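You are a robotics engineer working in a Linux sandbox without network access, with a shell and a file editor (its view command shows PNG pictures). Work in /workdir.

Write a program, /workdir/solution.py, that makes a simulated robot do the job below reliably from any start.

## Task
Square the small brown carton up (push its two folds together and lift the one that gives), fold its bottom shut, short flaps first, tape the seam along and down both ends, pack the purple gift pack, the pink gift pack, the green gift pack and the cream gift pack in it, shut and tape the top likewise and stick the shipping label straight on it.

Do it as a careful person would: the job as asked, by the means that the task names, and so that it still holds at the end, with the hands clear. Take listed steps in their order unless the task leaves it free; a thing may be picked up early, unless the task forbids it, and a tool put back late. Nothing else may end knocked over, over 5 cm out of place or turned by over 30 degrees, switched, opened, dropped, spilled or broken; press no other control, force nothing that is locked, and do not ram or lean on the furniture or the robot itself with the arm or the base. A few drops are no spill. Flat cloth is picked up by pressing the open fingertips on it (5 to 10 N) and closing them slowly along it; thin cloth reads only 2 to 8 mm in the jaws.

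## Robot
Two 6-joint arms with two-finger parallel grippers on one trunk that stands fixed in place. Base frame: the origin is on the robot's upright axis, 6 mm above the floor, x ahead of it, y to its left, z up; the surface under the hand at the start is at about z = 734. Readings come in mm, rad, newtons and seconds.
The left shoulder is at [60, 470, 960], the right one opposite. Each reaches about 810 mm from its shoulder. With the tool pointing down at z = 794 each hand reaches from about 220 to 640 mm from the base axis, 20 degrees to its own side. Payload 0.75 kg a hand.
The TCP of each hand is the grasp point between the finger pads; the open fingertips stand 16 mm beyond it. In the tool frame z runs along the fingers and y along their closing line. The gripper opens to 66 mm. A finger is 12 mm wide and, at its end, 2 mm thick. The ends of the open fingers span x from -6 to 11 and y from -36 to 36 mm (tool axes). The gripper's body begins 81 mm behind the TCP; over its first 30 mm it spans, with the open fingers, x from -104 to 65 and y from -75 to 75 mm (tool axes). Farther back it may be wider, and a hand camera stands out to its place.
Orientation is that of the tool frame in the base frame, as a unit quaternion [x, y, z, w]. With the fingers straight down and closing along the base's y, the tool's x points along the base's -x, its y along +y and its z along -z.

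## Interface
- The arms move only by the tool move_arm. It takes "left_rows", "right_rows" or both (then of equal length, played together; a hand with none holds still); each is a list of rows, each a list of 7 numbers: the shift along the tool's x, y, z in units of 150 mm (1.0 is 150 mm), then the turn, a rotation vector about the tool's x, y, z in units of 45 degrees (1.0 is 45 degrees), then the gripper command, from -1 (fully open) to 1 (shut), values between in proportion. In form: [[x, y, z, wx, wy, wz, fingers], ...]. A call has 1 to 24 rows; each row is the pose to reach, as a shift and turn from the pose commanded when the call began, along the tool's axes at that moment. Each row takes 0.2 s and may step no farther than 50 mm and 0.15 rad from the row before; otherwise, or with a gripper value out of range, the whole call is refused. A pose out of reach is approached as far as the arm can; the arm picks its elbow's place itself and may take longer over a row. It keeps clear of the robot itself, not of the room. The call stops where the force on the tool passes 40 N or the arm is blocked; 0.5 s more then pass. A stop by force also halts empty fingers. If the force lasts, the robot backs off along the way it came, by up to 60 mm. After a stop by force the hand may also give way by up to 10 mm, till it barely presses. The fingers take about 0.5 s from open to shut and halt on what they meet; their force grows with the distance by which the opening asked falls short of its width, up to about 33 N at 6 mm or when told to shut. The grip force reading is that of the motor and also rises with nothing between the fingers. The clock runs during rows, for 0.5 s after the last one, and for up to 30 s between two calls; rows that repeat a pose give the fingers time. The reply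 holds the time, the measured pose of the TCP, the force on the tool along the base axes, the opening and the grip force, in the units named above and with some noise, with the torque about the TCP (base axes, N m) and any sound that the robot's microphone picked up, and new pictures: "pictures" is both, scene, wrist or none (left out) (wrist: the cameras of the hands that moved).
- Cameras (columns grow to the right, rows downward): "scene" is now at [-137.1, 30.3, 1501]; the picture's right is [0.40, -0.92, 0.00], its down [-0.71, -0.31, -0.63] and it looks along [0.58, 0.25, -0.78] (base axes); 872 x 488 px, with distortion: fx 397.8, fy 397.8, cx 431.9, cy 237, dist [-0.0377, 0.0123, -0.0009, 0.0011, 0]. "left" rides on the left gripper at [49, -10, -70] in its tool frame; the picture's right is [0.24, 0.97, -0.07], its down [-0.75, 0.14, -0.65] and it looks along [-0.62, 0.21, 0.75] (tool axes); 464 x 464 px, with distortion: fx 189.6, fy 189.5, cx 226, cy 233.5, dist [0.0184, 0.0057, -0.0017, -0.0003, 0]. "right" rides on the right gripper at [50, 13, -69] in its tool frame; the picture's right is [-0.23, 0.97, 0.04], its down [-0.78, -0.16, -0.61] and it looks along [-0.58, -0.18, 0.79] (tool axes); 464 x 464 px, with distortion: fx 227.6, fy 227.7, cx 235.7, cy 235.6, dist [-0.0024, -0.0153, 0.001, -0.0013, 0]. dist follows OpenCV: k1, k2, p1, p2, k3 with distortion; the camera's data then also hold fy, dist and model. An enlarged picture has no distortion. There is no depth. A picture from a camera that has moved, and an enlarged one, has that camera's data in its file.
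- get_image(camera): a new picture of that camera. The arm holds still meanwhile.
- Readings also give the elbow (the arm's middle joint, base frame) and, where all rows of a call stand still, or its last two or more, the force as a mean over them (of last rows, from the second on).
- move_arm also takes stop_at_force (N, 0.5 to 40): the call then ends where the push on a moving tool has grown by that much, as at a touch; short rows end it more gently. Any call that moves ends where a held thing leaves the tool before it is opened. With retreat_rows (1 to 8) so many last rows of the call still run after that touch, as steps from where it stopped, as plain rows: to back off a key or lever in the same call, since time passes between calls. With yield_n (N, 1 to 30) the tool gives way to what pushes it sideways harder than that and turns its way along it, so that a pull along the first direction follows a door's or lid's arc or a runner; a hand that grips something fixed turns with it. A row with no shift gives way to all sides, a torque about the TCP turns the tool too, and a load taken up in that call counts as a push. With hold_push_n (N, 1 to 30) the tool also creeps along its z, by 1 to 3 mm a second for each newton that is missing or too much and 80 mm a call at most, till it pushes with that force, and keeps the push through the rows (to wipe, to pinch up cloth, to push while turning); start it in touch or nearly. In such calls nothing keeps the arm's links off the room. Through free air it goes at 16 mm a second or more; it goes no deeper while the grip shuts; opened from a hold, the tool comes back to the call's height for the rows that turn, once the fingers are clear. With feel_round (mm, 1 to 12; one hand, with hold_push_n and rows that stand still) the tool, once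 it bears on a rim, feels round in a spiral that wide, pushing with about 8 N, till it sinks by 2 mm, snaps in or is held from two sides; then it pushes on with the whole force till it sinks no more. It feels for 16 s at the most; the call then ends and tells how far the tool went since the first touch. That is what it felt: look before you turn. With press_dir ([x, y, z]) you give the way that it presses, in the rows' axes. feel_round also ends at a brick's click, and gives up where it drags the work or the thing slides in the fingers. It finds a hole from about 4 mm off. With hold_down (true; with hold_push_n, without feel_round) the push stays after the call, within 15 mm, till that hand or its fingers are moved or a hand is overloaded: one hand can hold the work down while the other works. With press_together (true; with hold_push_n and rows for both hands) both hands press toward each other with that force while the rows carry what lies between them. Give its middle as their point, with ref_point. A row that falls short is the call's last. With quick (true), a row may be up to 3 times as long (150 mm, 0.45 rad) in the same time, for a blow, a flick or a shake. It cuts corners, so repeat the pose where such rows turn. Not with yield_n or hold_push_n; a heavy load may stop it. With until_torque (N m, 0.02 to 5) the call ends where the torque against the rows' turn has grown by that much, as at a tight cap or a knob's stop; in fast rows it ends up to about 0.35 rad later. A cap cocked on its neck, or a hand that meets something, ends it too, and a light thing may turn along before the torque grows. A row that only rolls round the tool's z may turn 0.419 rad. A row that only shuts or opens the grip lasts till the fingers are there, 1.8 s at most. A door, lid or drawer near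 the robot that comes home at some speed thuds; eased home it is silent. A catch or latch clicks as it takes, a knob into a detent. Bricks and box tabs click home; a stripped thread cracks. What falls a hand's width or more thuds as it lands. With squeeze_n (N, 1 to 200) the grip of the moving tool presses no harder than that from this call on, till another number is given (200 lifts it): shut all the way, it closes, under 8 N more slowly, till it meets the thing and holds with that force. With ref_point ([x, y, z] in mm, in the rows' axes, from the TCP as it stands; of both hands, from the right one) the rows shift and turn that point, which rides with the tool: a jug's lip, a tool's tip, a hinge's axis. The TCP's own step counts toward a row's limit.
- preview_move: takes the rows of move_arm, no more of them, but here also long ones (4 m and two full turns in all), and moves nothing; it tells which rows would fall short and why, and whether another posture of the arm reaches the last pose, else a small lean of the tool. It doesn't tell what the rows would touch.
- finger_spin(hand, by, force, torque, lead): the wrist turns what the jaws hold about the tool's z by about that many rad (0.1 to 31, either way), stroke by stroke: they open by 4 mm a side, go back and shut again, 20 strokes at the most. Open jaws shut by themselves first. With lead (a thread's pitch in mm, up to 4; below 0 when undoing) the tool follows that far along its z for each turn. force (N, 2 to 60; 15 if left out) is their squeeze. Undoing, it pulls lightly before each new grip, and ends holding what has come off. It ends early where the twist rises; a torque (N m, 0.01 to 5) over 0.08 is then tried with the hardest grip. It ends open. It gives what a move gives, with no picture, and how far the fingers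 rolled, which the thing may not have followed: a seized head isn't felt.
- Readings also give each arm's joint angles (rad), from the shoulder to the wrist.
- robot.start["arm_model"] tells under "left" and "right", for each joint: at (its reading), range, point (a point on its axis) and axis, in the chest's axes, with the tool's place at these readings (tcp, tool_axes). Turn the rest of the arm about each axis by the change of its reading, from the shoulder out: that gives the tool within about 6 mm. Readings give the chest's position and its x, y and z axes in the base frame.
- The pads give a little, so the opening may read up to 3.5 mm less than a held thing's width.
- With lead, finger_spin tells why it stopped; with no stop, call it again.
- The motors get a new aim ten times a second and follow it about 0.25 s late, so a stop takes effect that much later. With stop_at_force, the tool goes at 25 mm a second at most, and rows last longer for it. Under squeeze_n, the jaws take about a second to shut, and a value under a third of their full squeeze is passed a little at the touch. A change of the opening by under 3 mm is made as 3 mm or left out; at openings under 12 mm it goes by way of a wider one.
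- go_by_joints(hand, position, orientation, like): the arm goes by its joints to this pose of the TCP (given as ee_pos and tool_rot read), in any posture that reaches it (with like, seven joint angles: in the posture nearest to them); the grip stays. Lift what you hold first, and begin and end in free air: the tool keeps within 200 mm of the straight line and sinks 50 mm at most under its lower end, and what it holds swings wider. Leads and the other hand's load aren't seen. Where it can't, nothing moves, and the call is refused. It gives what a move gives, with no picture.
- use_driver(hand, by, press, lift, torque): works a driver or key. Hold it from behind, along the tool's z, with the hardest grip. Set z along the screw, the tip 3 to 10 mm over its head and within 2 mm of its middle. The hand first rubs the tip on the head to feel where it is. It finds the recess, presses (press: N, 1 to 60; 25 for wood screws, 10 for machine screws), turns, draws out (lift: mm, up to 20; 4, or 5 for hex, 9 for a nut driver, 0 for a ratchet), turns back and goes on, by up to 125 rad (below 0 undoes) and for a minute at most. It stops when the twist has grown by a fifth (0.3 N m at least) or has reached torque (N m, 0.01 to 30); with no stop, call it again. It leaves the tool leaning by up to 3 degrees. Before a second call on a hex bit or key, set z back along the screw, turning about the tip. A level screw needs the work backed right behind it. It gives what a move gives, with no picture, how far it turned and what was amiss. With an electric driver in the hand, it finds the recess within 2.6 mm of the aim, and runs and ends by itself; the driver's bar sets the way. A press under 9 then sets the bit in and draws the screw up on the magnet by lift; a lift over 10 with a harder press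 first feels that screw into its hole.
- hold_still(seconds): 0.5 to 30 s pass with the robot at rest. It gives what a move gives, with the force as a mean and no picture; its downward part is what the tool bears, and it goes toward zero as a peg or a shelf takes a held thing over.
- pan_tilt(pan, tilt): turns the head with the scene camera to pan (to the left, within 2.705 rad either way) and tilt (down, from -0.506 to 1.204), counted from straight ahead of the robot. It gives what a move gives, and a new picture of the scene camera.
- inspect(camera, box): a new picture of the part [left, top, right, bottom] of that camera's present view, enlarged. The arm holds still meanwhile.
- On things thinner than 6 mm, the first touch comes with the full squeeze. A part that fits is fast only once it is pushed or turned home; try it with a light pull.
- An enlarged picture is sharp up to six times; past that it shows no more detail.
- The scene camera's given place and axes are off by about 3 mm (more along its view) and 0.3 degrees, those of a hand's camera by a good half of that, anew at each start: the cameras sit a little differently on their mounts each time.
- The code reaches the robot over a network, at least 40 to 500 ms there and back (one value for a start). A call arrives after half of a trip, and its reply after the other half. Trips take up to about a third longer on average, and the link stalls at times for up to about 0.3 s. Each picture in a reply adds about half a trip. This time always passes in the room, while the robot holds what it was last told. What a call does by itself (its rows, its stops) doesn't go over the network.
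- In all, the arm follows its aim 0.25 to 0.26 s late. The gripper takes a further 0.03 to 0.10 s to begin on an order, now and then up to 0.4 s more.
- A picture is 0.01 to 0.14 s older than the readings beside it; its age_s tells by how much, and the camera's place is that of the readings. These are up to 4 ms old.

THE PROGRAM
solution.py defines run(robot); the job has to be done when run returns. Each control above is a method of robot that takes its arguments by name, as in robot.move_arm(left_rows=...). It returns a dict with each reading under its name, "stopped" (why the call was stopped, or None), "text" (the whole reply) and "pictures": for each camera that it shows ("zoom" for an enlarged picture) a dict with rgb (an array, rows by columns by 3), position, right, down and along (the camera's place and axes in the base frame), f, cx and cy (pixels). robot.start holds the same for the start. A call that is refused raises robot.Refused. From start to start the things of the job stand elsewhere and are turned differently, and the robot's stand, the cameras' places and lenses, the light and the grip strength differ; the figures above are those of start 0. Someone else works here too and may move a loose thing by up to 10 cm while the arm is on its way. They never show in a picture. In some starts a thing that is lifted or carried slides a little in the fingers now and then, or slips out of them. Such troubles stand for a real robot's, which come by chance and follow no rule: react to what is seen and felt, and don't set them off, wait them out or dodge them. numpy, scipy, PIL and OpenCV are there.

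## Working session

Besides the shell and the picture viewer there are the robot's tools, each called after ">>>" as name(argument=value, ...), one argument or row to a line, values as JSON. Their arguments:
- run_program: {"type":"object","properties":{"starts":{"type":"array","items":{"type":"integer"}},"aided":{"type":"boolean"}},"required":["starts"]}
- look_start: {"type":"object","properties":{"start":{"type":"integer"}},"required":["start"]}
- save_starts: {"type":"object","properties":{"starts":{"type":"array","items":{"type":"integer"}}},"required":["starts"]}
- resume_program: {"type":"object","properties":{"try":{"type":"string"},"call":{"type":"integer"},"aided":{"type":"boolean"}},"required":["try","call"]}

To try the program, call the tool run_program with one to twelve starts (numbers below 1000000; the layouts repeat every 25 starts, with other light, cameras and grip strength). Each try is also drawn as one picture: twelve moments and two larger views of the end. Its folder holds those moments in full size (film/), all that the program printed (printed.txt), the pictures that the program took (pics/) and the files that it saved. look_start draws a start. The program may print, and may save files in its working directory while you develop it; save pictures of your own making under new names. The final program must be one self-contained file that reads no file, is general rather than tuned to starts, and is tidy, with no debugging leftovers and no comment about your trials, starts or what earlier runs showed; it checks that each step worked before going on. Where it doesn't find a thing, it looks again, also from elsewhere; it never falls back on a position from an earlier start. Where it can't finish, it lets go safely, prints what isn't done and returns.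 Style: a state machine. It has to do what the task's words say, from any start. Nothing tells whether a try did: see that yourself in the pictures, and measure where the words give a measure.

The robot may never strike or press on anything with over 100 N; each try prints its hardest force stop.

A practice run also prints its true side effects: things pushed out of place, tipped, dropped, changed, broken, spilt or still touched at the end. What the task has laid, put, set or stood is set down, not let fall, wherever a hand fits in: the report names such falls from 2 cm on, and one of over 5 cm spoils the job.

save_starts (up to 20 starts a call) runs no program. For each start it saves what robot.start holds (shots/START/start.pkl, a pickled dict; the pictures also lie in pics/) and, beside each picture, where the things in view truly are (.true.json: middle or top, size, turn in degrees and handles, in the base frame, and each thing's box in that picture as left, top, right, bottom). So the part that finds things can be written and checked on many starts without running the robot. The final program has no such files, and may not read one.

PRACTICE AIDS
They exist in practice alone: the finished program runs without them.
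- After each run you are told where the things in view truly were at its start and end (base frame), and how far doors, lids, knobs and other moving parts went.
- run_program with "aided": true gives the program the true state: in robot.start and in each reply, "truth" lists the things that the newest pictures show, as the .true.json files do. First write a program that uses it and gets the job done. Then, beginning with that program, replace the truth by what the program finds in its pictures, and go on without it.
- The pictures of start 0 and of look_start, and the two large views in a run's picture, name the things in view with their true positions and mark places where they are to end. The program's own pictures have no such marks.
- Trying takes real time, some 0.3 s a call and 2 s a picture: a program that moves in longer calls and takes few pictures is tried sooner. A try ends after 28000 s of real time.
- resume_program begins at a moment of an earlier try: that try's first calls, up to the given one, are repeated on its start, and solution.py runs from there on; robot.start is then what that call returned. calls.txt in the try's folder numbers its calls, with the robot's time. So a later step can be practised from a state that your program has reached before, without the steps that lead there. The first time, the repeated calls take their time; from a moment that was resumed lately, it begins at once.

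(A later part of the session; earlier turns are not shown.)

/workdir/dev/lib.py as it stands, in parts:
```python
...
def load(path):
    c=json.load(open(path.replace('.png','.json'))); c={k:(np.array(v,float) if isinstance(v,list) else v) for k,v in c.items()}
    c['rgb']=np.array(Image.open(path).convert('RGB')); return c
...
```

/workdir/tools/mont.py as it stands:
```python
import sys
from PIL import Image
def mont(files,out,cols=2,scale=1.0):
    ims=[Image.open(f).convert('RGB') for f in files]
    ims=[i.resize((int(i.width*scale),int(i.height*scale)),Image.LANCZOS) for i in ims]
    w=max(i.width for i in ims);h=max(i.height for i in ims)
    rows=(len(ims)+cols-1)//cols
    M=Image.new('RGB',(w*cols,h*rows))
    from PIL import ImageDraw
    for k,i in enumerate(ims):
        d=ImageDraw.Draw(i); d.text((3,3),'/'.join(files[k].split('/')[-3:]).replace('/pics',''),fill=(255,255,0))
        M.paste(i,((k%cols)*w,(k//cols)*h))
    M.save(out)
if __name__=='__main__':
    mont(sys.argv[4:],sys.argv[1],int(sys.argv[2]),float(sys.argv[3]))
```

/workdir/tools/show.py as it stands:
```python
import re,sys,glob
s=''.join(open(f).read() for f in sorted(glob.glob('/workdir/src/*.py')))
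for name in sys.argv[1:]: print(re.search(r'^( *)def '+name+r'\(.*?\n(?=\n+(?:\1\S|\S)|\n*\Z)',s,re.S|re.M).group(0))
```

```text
truly, at the end (base frame, mm): small brown carton middle [391.0, -3.0, 795.0], turned -176.0 degrees; purple gift pack middle [322.0, 77.0, 766.0], turned -85.0 degrees; green gift pack middle [314.0, 75.0, 799.0], turned 95.0 degrees; cream gift pack middle [378.0, 83.0, 795.0], turned 94.0 degrees; shipping label middle [383.0, 46.0, 848.0], turned -87.0 degrees; red tape gun middle [328.0, -353.0, 772.0], turned 24.0 degrees; white liner pad middle [405.0, -647.0, 757.0], turned -89.0 degrees; small brown carton back wall middle [375.0, 170.0, 795.0], turned to 91.3 degrees (shut 90.0, open 0.0); small brown carton back top flap middle [378.0, 127.0, 846.0], turned to 90.2 degrees (shut 90.0, open 0.0)
truly, parts that move: small brown carton back bottom flap turns from 90 (shut) to 0 (open) degrees: 0 at the start, 0 to 90.3 on the way, 90 at the end; small brown carton back wall turns from 90 (shut) to 0 (open) degrees: 178 at the start, 46.7 to 178 on the way, 91.3 at the end; small brown carton front bottom flap turns from 90 (shut) to 0 (open) degrees: 0 at the start, -0.2 to 90.4 on the way, 90 at the end; small brown carton back top flap turns from 90 (shut) to 0 (open) degrees: 0 at the start, -36.4 to 90.3 on the way, 90.2 at the end; small brown carton left bottom flap turns from 90 (shut) to 0 (open) degrees: 0 at the start, -1.2 to 163.6 on the way, 89.8 at the end; small brown carton left wall turns from 90 (shut) to 0 (open) degrees: 2 at the start, 2 to 133.3 on the way, 88.7 at the end; small brown carton front top flap turns from 90 (shut) to 0 (open) degrees: 0 at the start, -36.4 to 90.3 on the way, 90.2 at the end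; small brown carton left top flap turns from 90 (shut) to 0 (open) degrees: 0 at the start, 0 to 160.7 on the way, 89.9 at the end

start 1038: the program ran to its end; ended at 1329 s after 561 calls; force stops 0; side effects: none; picture: runs/148_start1038/film.png
truly, at the start (base frame, mm): small brown carton middle [455.0, 92.0, 747.0], turned -99.0 degrees; purple gift pack middle [348.0, 325.0, 762.0], turned 85.0 degrees; small brown carton inside top [411.0, 99.0, 834.0], turned -99.0 degrees; pink gift pack middle [437.0, 370.0, 762.0], turned 85.0 degrees; green gift pack middle [584.0, 401.0, 762.0], turned 56.0 degrees; cream gift pack middle [263.0, 298.0, 762.0], turned 94.0 degrees; shipping label middle [607.0, -232.0, 821.0], turned -87.0 degrees; small brown carton back bottom flap middle [337.0, -61.0, 757.0], turned to 0.0 degrees (shut 90.0, open 0.0); small brown carton back wall middle [429.0, -75.0, 757.0], turned to 178.0 degrees (shut 90.0, open 0.0); small brown carton front bottom flap middle [362.0, 107.0, 747.0], turned to 0.0 degrees (shut 90.0, open 0.0); small brown carton left bottom flap middle [371.0, 141.0, 754.0], turned to 0.0 degrees (shut 90.0, open 0.0); small brown carton back top flap middle [522.0, -90.0, 757.0], turned to 0.0 degrees (shut 90.0, open 0.0); small brown carton left wall middle [460.0, 127.0, 754.0], turned to 2.0 degrees (shut 90.0, open 0.0); small brown carton front top flap middle [548.0, 78.0, 747.0], turned to 0.0 degrees (shut 90.0, open 0.0); small brown carton left top flap middle [549.0, 114.0, 754.0], turned to 0.0 degrees (shut 90.0, open 0.0); red tape gun middle [359.0, -353.0, 774.0], turned 20.0 degrees
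truly, at the end (base frame, mm): small brown carton middle [391.0, 1.0, 798.0], turned -176.0 degrees; purple gift pack middle [323.0, 81.0, 769.0], turned 95.0 degrees; pink gift pack middle [386.0, 85.0, 765.0], turned 94.0 degrees; green gift pack middle [308.0, 78.0, 801.0], turned 95.0 degrees; cream gift pack middle [378.0, 83.0, 798.0], turned 95.0 degrees; shipping label middle [379.0, 51.0, 851.0], turned -87.0 degrees; red tape gun middle [368.0, -353.0, 774.0], turned 19.0 degrees; white liner pad middle [442.0, -668.0, 759.0], turned -86.0 degrees; small brown carton back wall middle [377.0, 174.0, 798.0], turned to 90.8 degrees (shut 90.0, open 0.0); small brown carton back top flap middle [380.0, 131.0, 848.0], turned to 90.2 degrees (shut 90.0, open 0.0)
truly, parts that move: small brown carton back bottom flap turns from 90 (shut) to 0 (open) degrees: 0 at the start, 0 to 90.4 on the way, 90 at the end; small brown carton back wall turns from 90 (shut) to 0 (open) degrees: 178 at the start, 47.5 to 178 on the way, 90.8 at the end; small brown carton front bottom flap turns from 90 (shut) to 0 (open) degrees: 0 at the start, -0.3 to 90.5 on the way, 90 at the end; small brown carton left bottom flap turns from 90 (shut) to 0 (open) degrees: 0 at the start, -0.8 to 163.1 on the way, 90.5 at the end; small brown carton back top flap turns from 90 (shut) to 0 (open) degrees: 0 at the start, -47.8 to 90.3 on the way, 90.2 at the end; small brown carton left wall turns from 90 (shut) to 0 (open) degrees: 2 at the start, 2 to 132.5 on the way, 89.2 at the end; small brown carton front top flap turns from 90 (shut) to 0 (open) degrees: 0 at the start, -47.6 to 90.3 on the way, 90.2 at the end; small brown carton left top flap turns from 90 (shut) to 0 (open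) degrees: 0 at the start, 0 to 160.3 on the way, 89.9 at the end
pack_gift: stopped in row 7 (left hand): the held thing left the tool
pack_gift: a thing is no longer where it was

start 1039: the program ran to its end; ended at 1103 s after 532 calls; force stops 0; side effects: none; picture: runs/148_start1039/film.png
truly, at the start (base frame, mm): small brown carton middle [406.0, 126.0, 732.0], turned -86.0 degrees; purple gift pack middle [608.0, 158.0, 748.0], turned -85.0 degrees; small brown carton inside top [361.0, 123.0, 819.0], turned -86.0 degrees; pink gift pack middle [447.0, 391.0, 748.0], turned 97.0 degrees; green gift pack middle [364.0, 389.0, 748.0], turned 109.0 degrees; cream gift pack middle [295.0, 332.0, 748.0], turned 96.0 degrees; shipping label middle [665.0, -163.0, 806.0], turned -86.0 degrees; small brown carton back bottom flap middle [323.0, -50.0, 742.0], turned to 0.0 degrees (shut 90.0, open 0.0); small brown carton back wall middle [417.0, -44.0, 742.0], turned to 178.0 degrees (shut 90.0, open 0.0); small brown carton front bottom flap middle [312.0, 120.0, 732.0], turned to 0.0 degrees (shut 90.0, open 0.0); small brown carton left bottom flap middle [313.0, 155.0, 739.0], turned to 0.0 degrees (shut 90.0, open 0.0); small brown carton left wall middle [403.0, 161.0, 739.0], turned to 2.0 degrees (shut 90.0, open 0.0); small brown carton back top flap middle [510.0, -38.0, 742.0], turned to 0.0 degrees (shut 90.0, open 0.0); small brown carton left top flap middle [493.0, 167.0, 739.0], turned to 0.0 degrees (shut 90.0, open 0.0); small brown carton front top flap middle [499.0, 132.0, 732.0], turned to 0.0 degrees (shut 90.0, open 0.0); pink ribbon reel middle [639.0, 422.0, 742.0], turned -38.0 degrees
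truly, at the end (base frame, mm): small brown carton middle [399.0, 0.0, 783.0], turned -174.0 degrees; purple gift pack middle [326.0, 84.0, 756.0], turned -85.0 degrees; pink gift pack middle [389.0, 86.0, 752.0], turned 96.0 degrees; green gift pack middle [316.0, 80.0, 791.0], turned 97.0 degrees; cream gift pack middle [381.0, 85.0, 788.0], turned 96.0 degrees; shipping label middle [385.0, 54.0, 836.0], turned -83.0 degrees; red tape gun middle [466.0, -326.0, 760.0], turned 31.0 degrees; small brown carton back wall middle [377.0, 173.0, 783.0], turned to 91.3 degrees (shut 90.0, open 0.0); small brown carton back top flap middle [382.0, 130.0, 834.0], turned to 89.8 degrees (shut 90.0, open 0.0)
truly, parts that move: small brown carton back bottom flap turns from 90 (shut) to 0 (open) degrees: 0 at the start, 0 to 90.3 on the way, 90 at the end; small brown carton back wall turns from 90 (shut) to 0 (open) degrees: 178 at the start, 45.3 to 178 on the way, 91.3 at the end; small brown carton front bottom flap turns from 90 (shut) to 0 (open) degrees: 0 at the start, -1.2 to 90.4 on the way, 90 at the end; small brown carton left bottom flap turns from 90 (shut) to 0 (open) degrees: 0 at the start, -1.7 to 161.9 on the way, 89.7 at the end; small brown carton left wall turns from 90 (shut) to 0 (open) degrees: 2 at the start, 2 to 134.7 on the way, 88.7 at the end; small brown carton back top flap turns from 90 (shut) to 0 (open) degrees: 0 at the start, -44.8 to 89.9 on the way, 89.8 at the end; small brown carton left top flap turns from 90 (shut) to 0 (open) degrees: 0 at the start, 0 to 162 on the way, 89.8 at the end; small brown carton front top flap turns from 90 (shut) to 0 (open) degrees: 0 at the start, -44.4 to 90.3 on the way, 90.1 at the end
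clear_packs: a thing is no longer where it was

start 1040: the program ran to its end; ended at 1355 s after 565 calls; force stops 0; side effects: none; picture: runs/148_start1040/film.png
truly, at the start (base frame, mm): small brown carton middle [358.0, 121.0, 746.0], turned -74.0 degrees; purple gift pack middle [468.0, 347.0, 762.0], turned -88.0 degrees; small brown carton inside top [316.0, 109.0, 833.0], turned -74.0 degrees; pink gift pack middle [383.0, 344.0, 762.0], turned -101.0 degrees; green gift pack middle [615.0, 408.0, 762.0], turned 155.0 degrees; cream gift pack middle [294.0, 364.0, 762.0], turned -88.0 degrees; shipping label middle [692.0, -161.0, 820.0], turned -90.0 degrees; small brown carton front bottom flap middle [268.0, 95.0, 746.0], turned to 0.0 degrees (shut 90.0, open 0.0); small brown carton back bottom flap middle [315.0, -68.0, 756.0], turned to 0.0 degrees (shut 90.0, open 0.0); small brown carton left bottom flap middle [262.0, 130.0, 753.0], turned to 0.0 degrees (shut 90.0, open 0.0); small brown carton back wall middle [405.0, -42.0, 756.0], turned to 178.0 degrees (shut 90.0, open 0.0); small brown carton left wall middle [349.0, 155.0, 753.0], turned to 2.0 degrees (shut 90.0, open 0.0); small brown carton front top flap middle [449.0, 147.0, 746.0], turned to 0.0 degrees (shut 90.0, open 0.0); small brown carton back top flap middle [495.0, -16.0, 756.0], turned to 0.0 degrees (shut 90.0, open 0.0); small brown carton left top flap middle [435.0, 180.0, 753.0], turned to 0.0 degrees (shut 90.0, open 0.0); red tape gun middle [467.0, -271.0, 774.0], turned 56.0 degrees
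truly, at the end (base frame, mm): small brown carton middle [392.0, -6.0, 797.0], turned -177.0 degrees; purple gift pack middle [326.0, 79.0, 769.0], turned -88.0 degrees; small brown carton inside top [388.0, 80.0, 752.0], turned -177.0 degrees; pink gift pack middle [392.0, 80.0, 766.0], turned -89.0 degrees; green gift pack middle [313.0, 73.0, 804.0], turned 93.0 degrees; cream gift pack middle [379.0, 81.0, 800.0], turned -88.0 degrees; shipping label middle [383.0, 44.0, 850.0], turned -89.0 degrees; red tape gun middle [472.0, -267.0, 774.0], turned 56.0 degrees; small brown carton back wall middle [383.0, 167.0, 797.0], turned to 90.2 degrees (shut 90.0, open 0.0); small brown carton back top flap middle [385.0, 124.0, 848.0], turned to 90.2 degrees (shut 90.0, open 0.0)
truly, parts that move: small brown carton front bottom flap turns from 90 (shut) to 0 (open) degrees: 0 at the start, 0 to 90.5 on the way, 90 at the end; small brown carton back bottom flap turns from 90 (shut) to 0 (open) degrees: 0 at the start, 0 to 90.3 on the way, 90 at the end; small brown carton left bottom flap turns from 90 (shut) to 0 (open) degrees: 0 at the start, -0.4 to 164.3 on the way, 92 at the end; small brown carton back wall turns from 90 (shut) to 0 (open) degrees: 178 at the start, 46.6 to 178 on the way, 90.2 at the end; small brown carton left wall turns from 90 (shut) to 0 (open) degrees: 2 at the start, 2 to 133.4 on the way, 89.8 at the end; small brown carton front top flap turns from 90 (shut) to 0 (open) degrees: 0 at the start, -52.9 to 90.3 on the way, 90.2 at the end; small brown carton back top flap turns from 90 (shut) to 0 (open) degrees: 0 at the start, -45.1 to 90.3 on the way, 90.2 at the end; small brown carton left top flap turns from 90 (shut) to 0 (open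) degrees: 0 at the start, 0 to 158 on the way, 89.9 at the end
pack_gift: a thing is no longer where it was
spread_flaps: a flap is not between the fingers

start 1041: the program ran to its end; ended at 1040 s after 510 calls; force stops 0; side effects: none; picture: runs/148_start1041/film.png
truly, at the start (base frame, mm): small brown carton middle [443.0, 88.0, 743.0], turned -93.0 degrees; purple gift pack middle [422.0, 306.0, 758.0], turned -95.0 degrees; small brown carton inside top [399.0, 91.0, 829.0], turned -93.0 degrees; pink gift pack middle [648.0, 369.0, 758.0], turned -172.0 degrees; green gift pack middle [516.0, 298.0, 758.0], turned -92.0 degrees; cream gift pack middle [328.0, 316.0, 758.0], turned 94.0 degrees; shipping label middle [666.0, -230.0, 816.0], turned -93.0 degrees; small brown carton back bottom flap middle [340.0, -76.0, 753.0], turned to 0.0 degrees (shut 90.0, open 0.0); small brown carton front bottom flap middle [349.0, 93.0, 743.0], turned to 0.0 degrees (shut 90.0, open 0.0); small brown carton left bottom flap middle [355.0, 128.0, 750.0], turned to 0.0 degrees (shut 90.0, open 0.0); small brown carton back wall middle [434.0, -82.0, 753.0], turned to 178.0 degrees (shut 90.0, open 0.0); small brown carton left wall middle [445.0, 123.0, 750.0], turned to 2.0 degrees (shut 90.0, open 0.0); small brown carton back top flap middle [527.0, -87.0, 753.0], turned to 0.0 degrees (shut 90.0, open 0.0); small brown carton left top flap middle [535.0, 118.0, 750.0], turned to 0.0 degrees (shut 90.0, open 0.0); small brown carton front top flap middle [537.0, 83.0, 743.0], turned to 0.0 degrees (shut 90.0, open 0.0)
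truly, at the end (base frame, mm): small brown carton middle [393.0, 1.0, 793.0], turned -175.0 degrees; purple gift pack middle [324.0, 80.0, 765.0], turned -86.0 degrees; green gift pack middle [316.0, 79.0, 799.0], turned -85.0 degrees; cream gift pack middle [381.0, 87.0, 796.0], turned 93.0 degrees; shipping label middle [383.0, 50.0, 847.0], turned -85.0 degrees; red tape gun middle [435.0, -357.0, 770.0], turned -37.0 degrees; small brown carton back wall middle [377.0, 174.0, 793.0], turned to 90.4 degrees (shut 90.0, open 0.0); small brown carton back top flap middle [381.0, 131.0, 844.0], turned to 90.0 degrees (shut 90.0, open 0.0)
truly, parts that move: small brown carton back bottom flap turns from 90 (shut) to 0 (open) degrees: 0 at the start, -1.6 to 90.1 on the way, 90 at the end; small brown carton front bottom flap turns from 90 (shut) to 0 (open) degrees: 0 at the start, -1.5 to 90.4 on the way, 90 at the end; small brown carton left bottom flap turns from 90 (shut) to 0 (open) degrees: 0 at the start, -0.4 to 160.7 on the way, 89.7 at the end; small brown carton back wall turns from 90 (shut) to 0 (open) degrees: 178 at the start, 46.3 to 178 on the way, 90.4 at the end; small brown carton left wall turns from 90 (shut) to 0 (open) degrees: 2 at the start, 2 to 133.7 on the way, 89.6 at the end; small brown carton back top flap turns from 90 (shut) to 0 (open) degrees: 0 at the start, -48.1 to 90 on the way, 90 at the end; small brown carton left top flap turns from 90 (shut) to 0 (open) degrees: 0 at the start, 0 to 160.1 on the way, 89.8 at the end; small brown carton front top flap turns from 90 (shut) to 0 (open) degrees: 0 at the start, -47.9 to 90.3 on the way, 90.1 at the end

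start 1042: the program ran to its end; ended at 1292 s after 610 calls; force stops 0; side effects: none; picture: runs/148_start1042/film.png
truly, at the start (base frame, mm): small brown carton middle [374.0, 85.0, 743.0], turned -96.0 degrees; purple gift pack middle [583.0, 94.0, 760.0], turned -70.0 degrees; small brown carton inside top [329.0, 90.0, 830.0], turned -96.0 degrees; pink gift pack middle [375.0, 318.0, 760.0], turned 69.0 degrees; green gift pack middle [561.0, 289.0, 760.0], turned -74.0 degrees; cream gift pack middle [454.0, 310.0, 760.0], turned -102.0 degrees; shipping label middle [578.0, -245.0, 817.0], turned -96.0 degrees; small brown carton back bottom flap middle [261.0, -74.0, 753.0], turned to 0.0 degrees (shut 90.0, open 0.0); small brown carton back wall middle [355.0, -84.0, 753.0], turned to 178.0 degrees (shut 90.0, open 0.0); small brown carton left wall middle [378.0, 120.0, 750.0], turned to 2.0 degrees (shut 90.0, open 0.0); small brown carton left bottom flap middle [288.0, 130.0, 750.0], turned to 0.0 degrees (shut 90.0, open 0.0); small brown carton front bottom flap middle [280.0, 95.0, 743.0], turned to 0.0 degrees (shut 90.0, open 0.0); small brown carton back top flap middle [448.0, -95.0, 753.0], turned to 0.0 degrees (shut 90.0, open 0.0); small brown carton left top flap middle [467.0, 109.0, 750.0], turned to 0.0 degrees (shut 90.0, open 0.0); small brown carton front top flap middle [467.0, 74.0, 743.0], turned to 0.0 degrees (shut 90.0, open 0.0)
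truly, at the end (base frame, mm): small brown carton middle [393.0, -7.0, 794.0], turned -176.0 degrees; purple gift pack middle [325.0, 74.0, 767.0], turned -86.0 degrees; pink gift pack middle [388.0, 78.0, 764.0], turned 94.0 degrees; green gift pack middle [312.0, 77.0, 805.0], turned -85.0 degrees; cream gift pack middle [379.0, 77.0, 801.0], turned -87.0 degrees; shipping label middle [378.0, 43.0, 847.0], turned -87.0 degrees; red tape gun middle [357.0, -377.0, 770.0], turned 37.0 degrees; white liner pad middle [387.0, -687.0, 754.0], turned -90.0 degrees; small brown carton back wall middle [380.0, 166.0, 794.0], turned to 90.6 degrees (shut 90.0, open 0.0); small brown carton back top flap middle [383.0, 123.0, 844.0], turned to 90.2 degrees (shut 90.0, open 0.0)
truly, parts that move: small brown carton back bottom flap turns from 90 (shut) to 0 (open) degrees: 0 at the start, -0.2 to 90.3 on the way, 90 at the end; small brown carton back wall turns from 90 (shut) to 0 (open) degrees: 178 at the start, 46 to 178 on the way, 90.6 at the end; small brown carton left wall turns from 90 (shut) to 0 (open) degrees: 2 at the start, 2 to 134 on the way, 89.4 at the end; small brown carton left bottom flap turns from 90 (shut) to 0 (open) degrees: 0 at the start, -2 to 160.9 on the way, 89.7 at the end; small brown carton front bottom flap turns from 90 (shut) to 0 (open) degrees: 0 at the start, 0 to 90.3 on the way, 90 at the end; small brown carton back top flap turns from 90 (shut) to 0 (open) degrees: 0 at the start, -49.7 to 90.3 on the way, 90.2 at the end; small brown carton left top flap turns from 90 (shut) to 0 (open) degrees: 0 at the start, 0 to 161.3 on the way, 89.9 at the end; small brown carton front top flap turns from 90 (shut) to 0 (open) degrees: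 0 at the start, -48.8 to 90.3 on the way, 90.2 at the end
flip_carton: right hand out of reach, approached as far as the arm can: row 2 (row 2: the arm would meet the robot's body
check_flipped: the carton has not turned over
check_tape: tape covers 100% of the seam, 33% and 100% of the ends
take_label: a thing is no longer where it was
```

```bash
cd /workdir && cmp solution.py old/solution_148.py && echo same && for d in runs/148_*; do echo "== $d"; cat $d/printed.txt; done; ls runs/148_start1042 runs/148_start1042/film; ls runs/148_start1042/pics | wc -l; ls runs/148_start1042/pics | tail -12
```

```text
same
== runs/148_start1031
put_gun_back: stopped in row 10 (right hand): the held thing left the tool
check_gun_back: the tape gun was not back in its place
== runs/148_start1032
== runs/148_start1033
== runs/148_start1034
== runs/148_start1035
== runs/148_start1036
== runs/148_start1037
== runs/148_start1038
pack_gift: stopped in row 7 (left hand): the held thing left the tool
pack_gift: a thing is no longer where it was
== runs/148_start1039
clear_packs: a thing is no longer where it was
== runs/148_start1040
pack_gift: a thing is no longer where it was
spread_flaps: a flap is not between the fingers
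== runs/148_start1041
== runs/148_start1042
flip_carton: right hand out of reach, approached as far as the arm can: row 2 (row 2: the arm would meet the robot's body
check_flipped: the carton has not turned over
check_tape: tape covers 100% of the seam, 33% and 100% of the ends
take_label: a thing is no longer where it was
runs/148_start1042:
calls.txt
film
film.png
pics
printed.txt
solution.py

runs/148_start1042/film:
00_0s.png
01_38s.png
02_108s.png
03_150s.png
04_275s.png
05_419s.png
06_568s.png
07_780s.png
08_915s.png
09_1034s.png
10_1206s.png
11_1292s.png
338
632_right.json
632_right.png
639_zoom.json
639_zoom.png
640_zoom.json
640_zoom.png
642_zoom.json
642_zoom.png
655_zoom.json
655_zoom.png
656_zoom.json
656_zoom.png
```

View /workdir/runs/148_start1042/film.png

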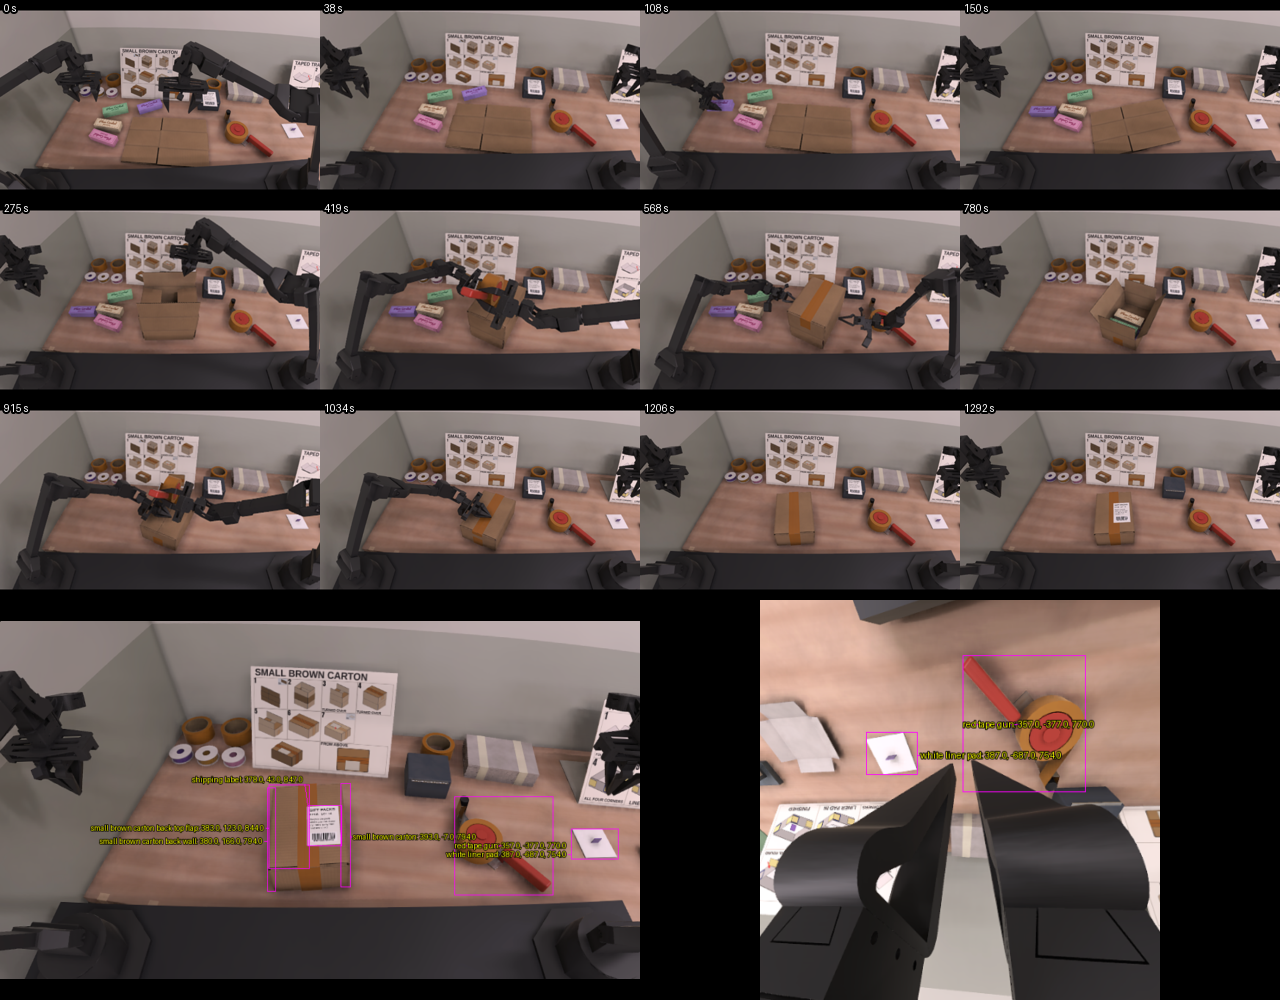

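```bash
cd /workdir && f=""; for d in runs/148_*; do f="$f $(ls $d/pics/*_zoom.png | tail -1)"; done; python3 tools/mont.py v/b.png 4 0.55 $f; ls runs/148_start1042/pics/*.png | xargs -n1 basename | awk -F_ '$1>480' | tr '\n' ' '; python3 tools/show.py check_tape
```

```text
481_right.png 487_right.png 488_zoom.png 523_scene.png 524_zoom.png 525_zoom.png 526_zoom.png 527_zoom.png 528_zoom.png 532_right.png 536_zoom.png 545_zoom.png 546_zoom.png 548_scene.png 549_zoom.png 553_right.png 559_right.png 560_zoom.png 594_scene.png 595_zoom.png 596_zoom.png 597_zoom.png 598_zoom.png 599_zoom.png 603_right.png 606_zoom.png 610_zoom.png 618_zoom.png 619_scene.png 620_zoom.png 623_right.png 624_right.png 628_scene.png 629_zoom.png 632_right.png 639_zoom.png 640_zoom.png 642_zoom.png 655_zoom.png 656_zoom.png     def check_tape(self):
        """The tape has to cover the whole seam and reach well down both ends."""
        bench = self.bench
        carton = bench.see_one_of((replace(bench.carton, upper=(90,) * 4, tape=(0, 0)), ()),
                                  (replace(bench.carton, upper=(90, 90, 50, 50), tape=()), (2, 3, 3)))
        view, down = self.eyes.close(carton.blocks()), range(12, 38, 5)
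        seam = find_tape(view, carton.seam, range(-110, 111, 5)).all(1)
        if seam.mean() < 0.25:
            self.again = self.fold_top_short_flaps if carton.lower else self.turn_carton
            raise Trouble("no tape holds the long flaps down")
        carton = bench.see_carton(replace(carton, upper=(90,) * 4, tape=(0, 0)))
        near, far = (carton.seam @ Pose(123.5 * way * X, aim(way * X, x=-Z)) for way in (-1, 1))
        near = find_tape(view, near, down).any(1)
        far = find_tape(self.look(self.right, far @ (-90, -30, 110), far @ (25, 0, 0)), far, down).any(1)
        self.rig.park(self.right)
        self.again = self.hold_lid
        if seam.mean() < 0.92 or min(near.mean(), far.mean()) < 0.8:
            raise Trouble(f"tape covers {seam.mean():.0%} of the seam, {near.mean():.0%} and {far.mean():.0%} of the ends")
        self.tick("shut and tape its top" if carton.lower else "shut and tape its bottom")
        return self.clear_feeder if carton.lower else self.flip_carton
```

View /workdir/v/b.png

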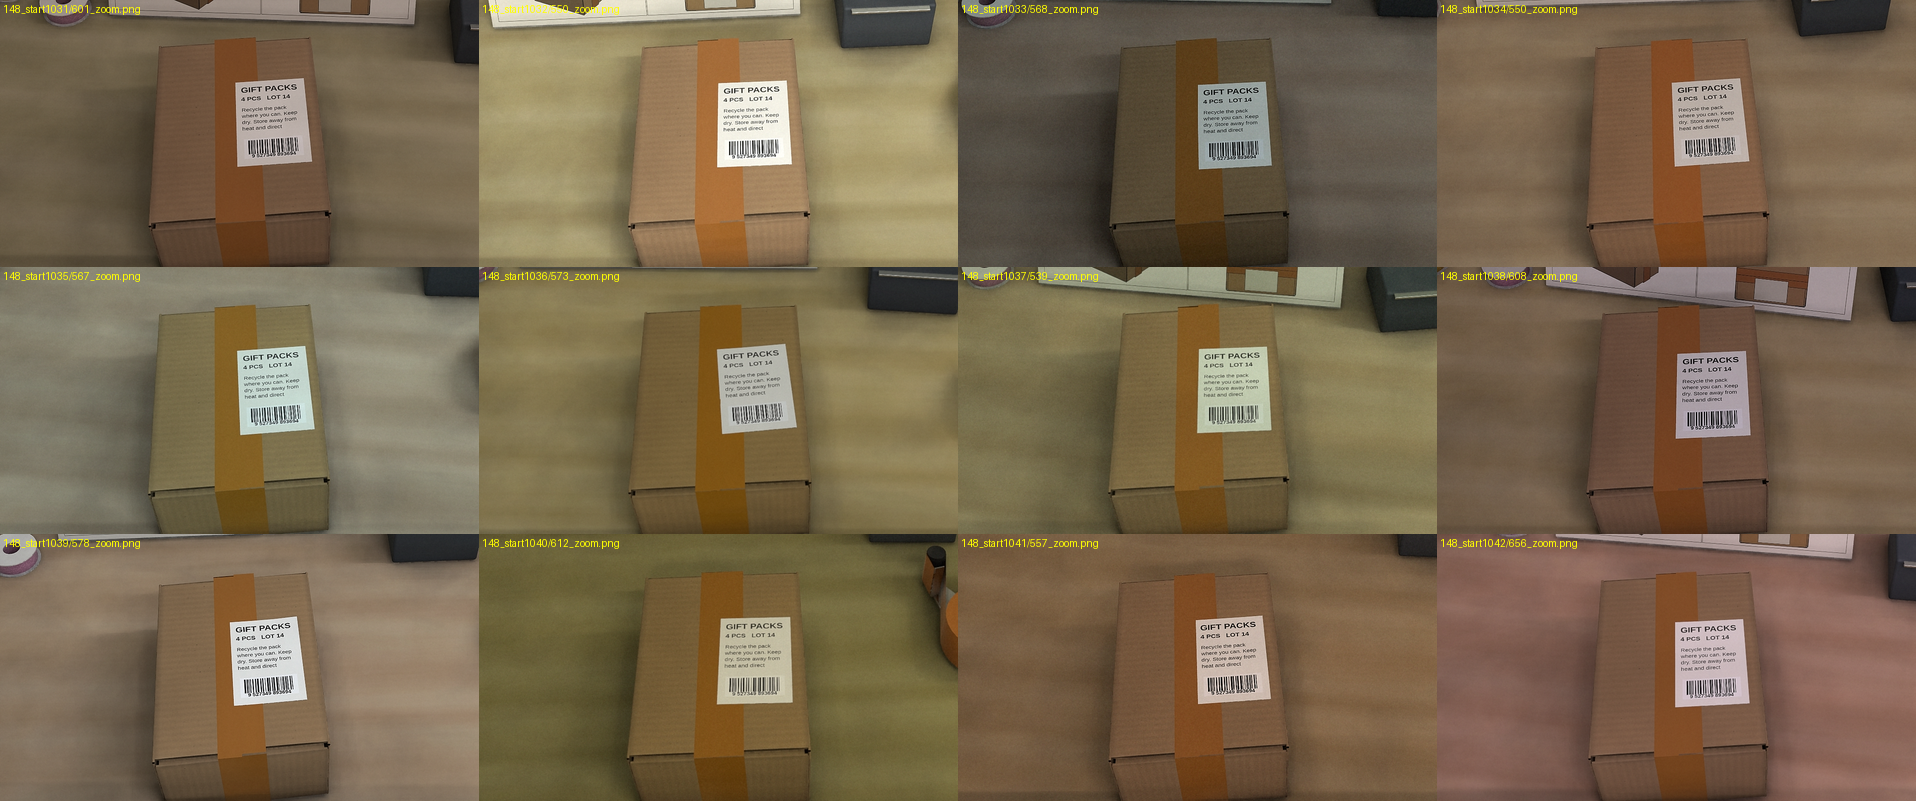

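```bash
cd /workdir && P=runs/148_start1042/pics; python3 tools/mont.py v/a.png 2 1.0 $P/527_zoom.png $P/532_right.png $P/598_zoom.png $P/603_right.png; grep -n -i "left the tool\|heard" runs/148_start1031/calls.txt runs/148_start1038/calls.txt | head; head -5 runs/148_start1038/calls.txt; python3 tools/show.py find_tape
```

```text
1 0.9 s move_arm
2 3.2 s move_arm
3 4.5 s move_arm
4 8.7 s move_arm
5 10.2 s pan_tilt
def find_tape(view, face, places):
    """For places along a face's x axis: whether there is tape to the left of it, and whether to the right."""
    spots = face @ np.array([[(x, y, 0) for y in (-60, 60, -7, 7)] for x in places], float)
    warmth = view.at(view.pixels(spots), cv2.GaussianBlur(view.tones, (0, 0), 1.5))[..., 1:].sum(-1)
    card = np.median(warmth[:, :2], axis=0).max()
    return warmth[:, 2:] > card + 0.25
```

View /workdir/v/a.png

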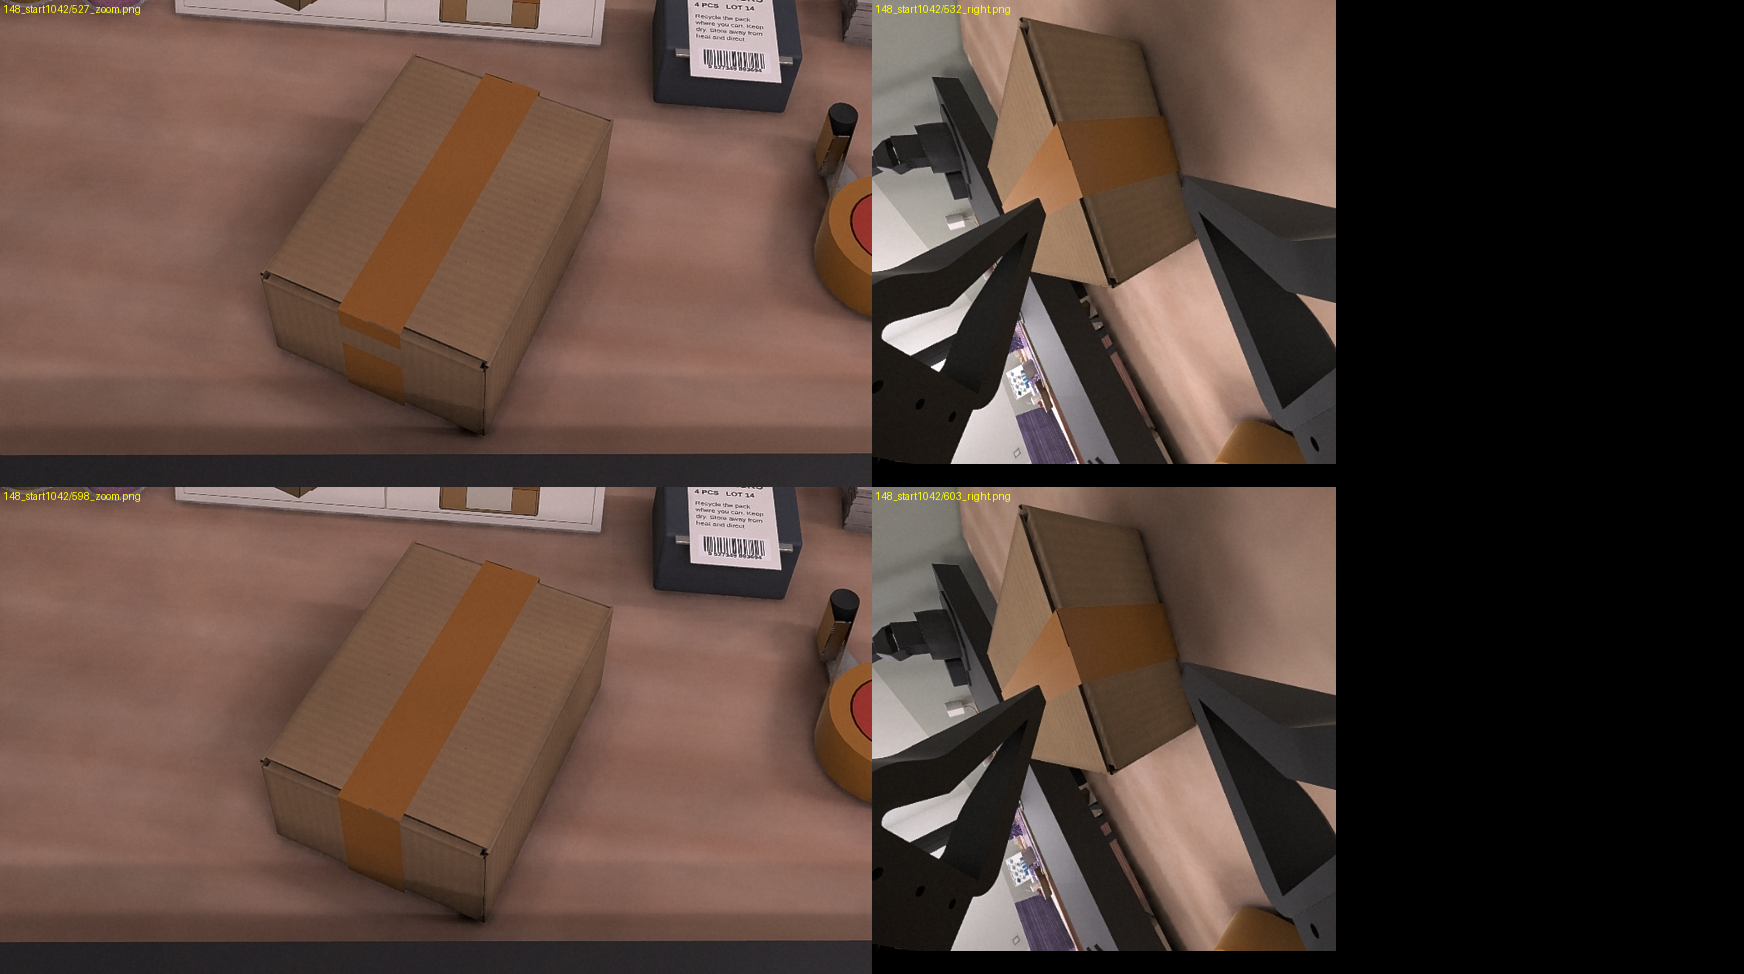

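View /workdir/runs/148_start1038/film.png

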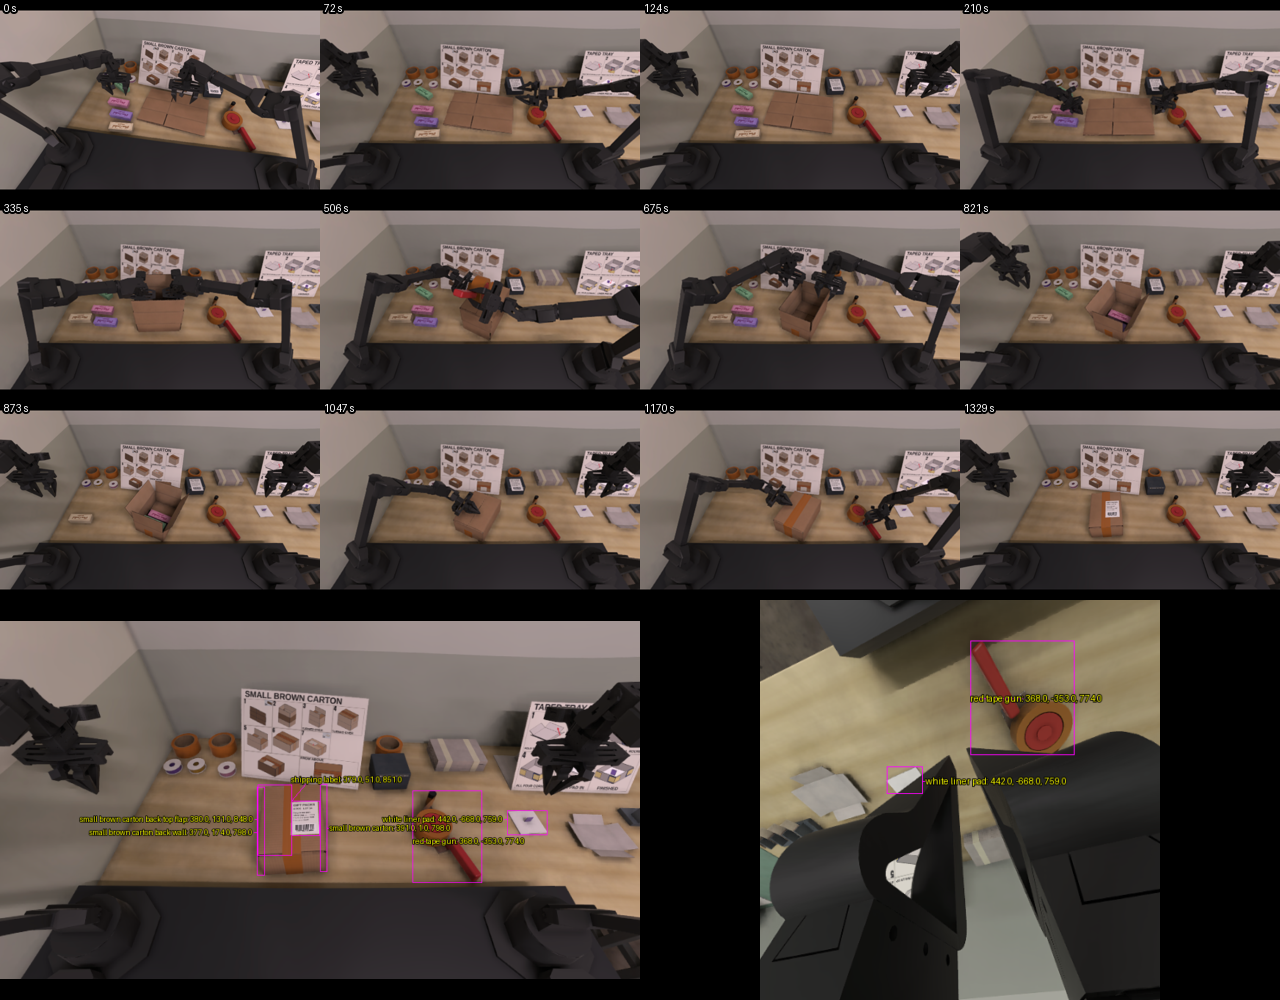

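```bash
cd /workdir && cat > /tmp/sel.py <<'E'
import glob,json,os,sys,numpy as np,cv2
far=[];pink=[]
for d in sorted(glob.glob('runs/148_*')):
    c=[]
    for j in sorted(glob.glob(d+'/pics/*_right.json')):
        m=json.load(open(j)); m=m.get('camera',m) if isinstance(m.get('camera',None),dict) else m
        p=np.array(m['position']);a=np.array(m['along'])
        n=int(os.path.basename(j)[:3])
        if n>150 and p[0]>500 and a[0]<0 and -260<p[1]: c.append(j[:-5]+'.png')
    print(d,[os.path.basename(x) for x in c],file=sys.stderr)
    far+= [c[0],c[-1]]
for s in (1032,1037,1041):
    best=[]
    for f in sorted(glob.glob(f'runs/148_start{s}/pics/*_scene.png')):
        n=int(os.path.basename(f)[:3])
        if 270<n<440: best.append(f)
    print(s,[os.path.basename(x) for x in best],file=sys.stderr)
print(' '.join(far))
E
f=$(python3 /tmp/sel.py) && python3 tools/mont.py v/a.png 8 0.5 $f
```

```text
runs/148_start1031 ['296_right.png', '557_right.png']
runs/148_start1032 ['277_right.png', '506_right.png']
runs/148_start1033 ['299_right.png', '524_right.png']
runs/148_start1034 ['274_right.png', '506_right.png']
runs/148_start1035 ['279_right.png', '522_right.png']
runs/148_start1036 ['307_right.png', '529_right.png']
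runs/148_start1037 ['269_right.png', '493_right.png']
runs/148_start1038 ['294_right.png', '562_right.png']
runs/148_start1039 ['299_right.png', '534_right.png']
runs/148_start1040 ['294_right.png', '568_right.png']
runs/148_start1041 ['279_right.png', '513_right.png']
runs/148_start1042 ['290_right.png', '532_right.png', '603_right.png']
1032 ['320_scene.png', '342_scene.png', '366_scene.png', '388_scene.png']
1037 ['312_scene.png', '332_scene.png', '354_scene.png', '374_scene.png', '438_scene.png']
1041 ['322_scene.png', '344_scene.png', '368_scene.png', '390_scene.png']
```

```bash
cd /workdir && python3 - <<'E'
import cv2,numpy as np
rows=[]
for s,ns in ((1032,(366,388)),(1037,(354,374)),(1041,(368,390))):
    ims=[cv2.imread(f'runs/148_start{s}/pics/{n}_scene.png')[130:400,150:650] for n in ns]
    im=np.hstack(ims); cv2.putText(im,str(s),(5,20),0,0.7,(0,255,255),2); rows.append(im)
cv2.imwrite('v/b.png',np.vstack(rows))
E
```

```text
(no output)
```

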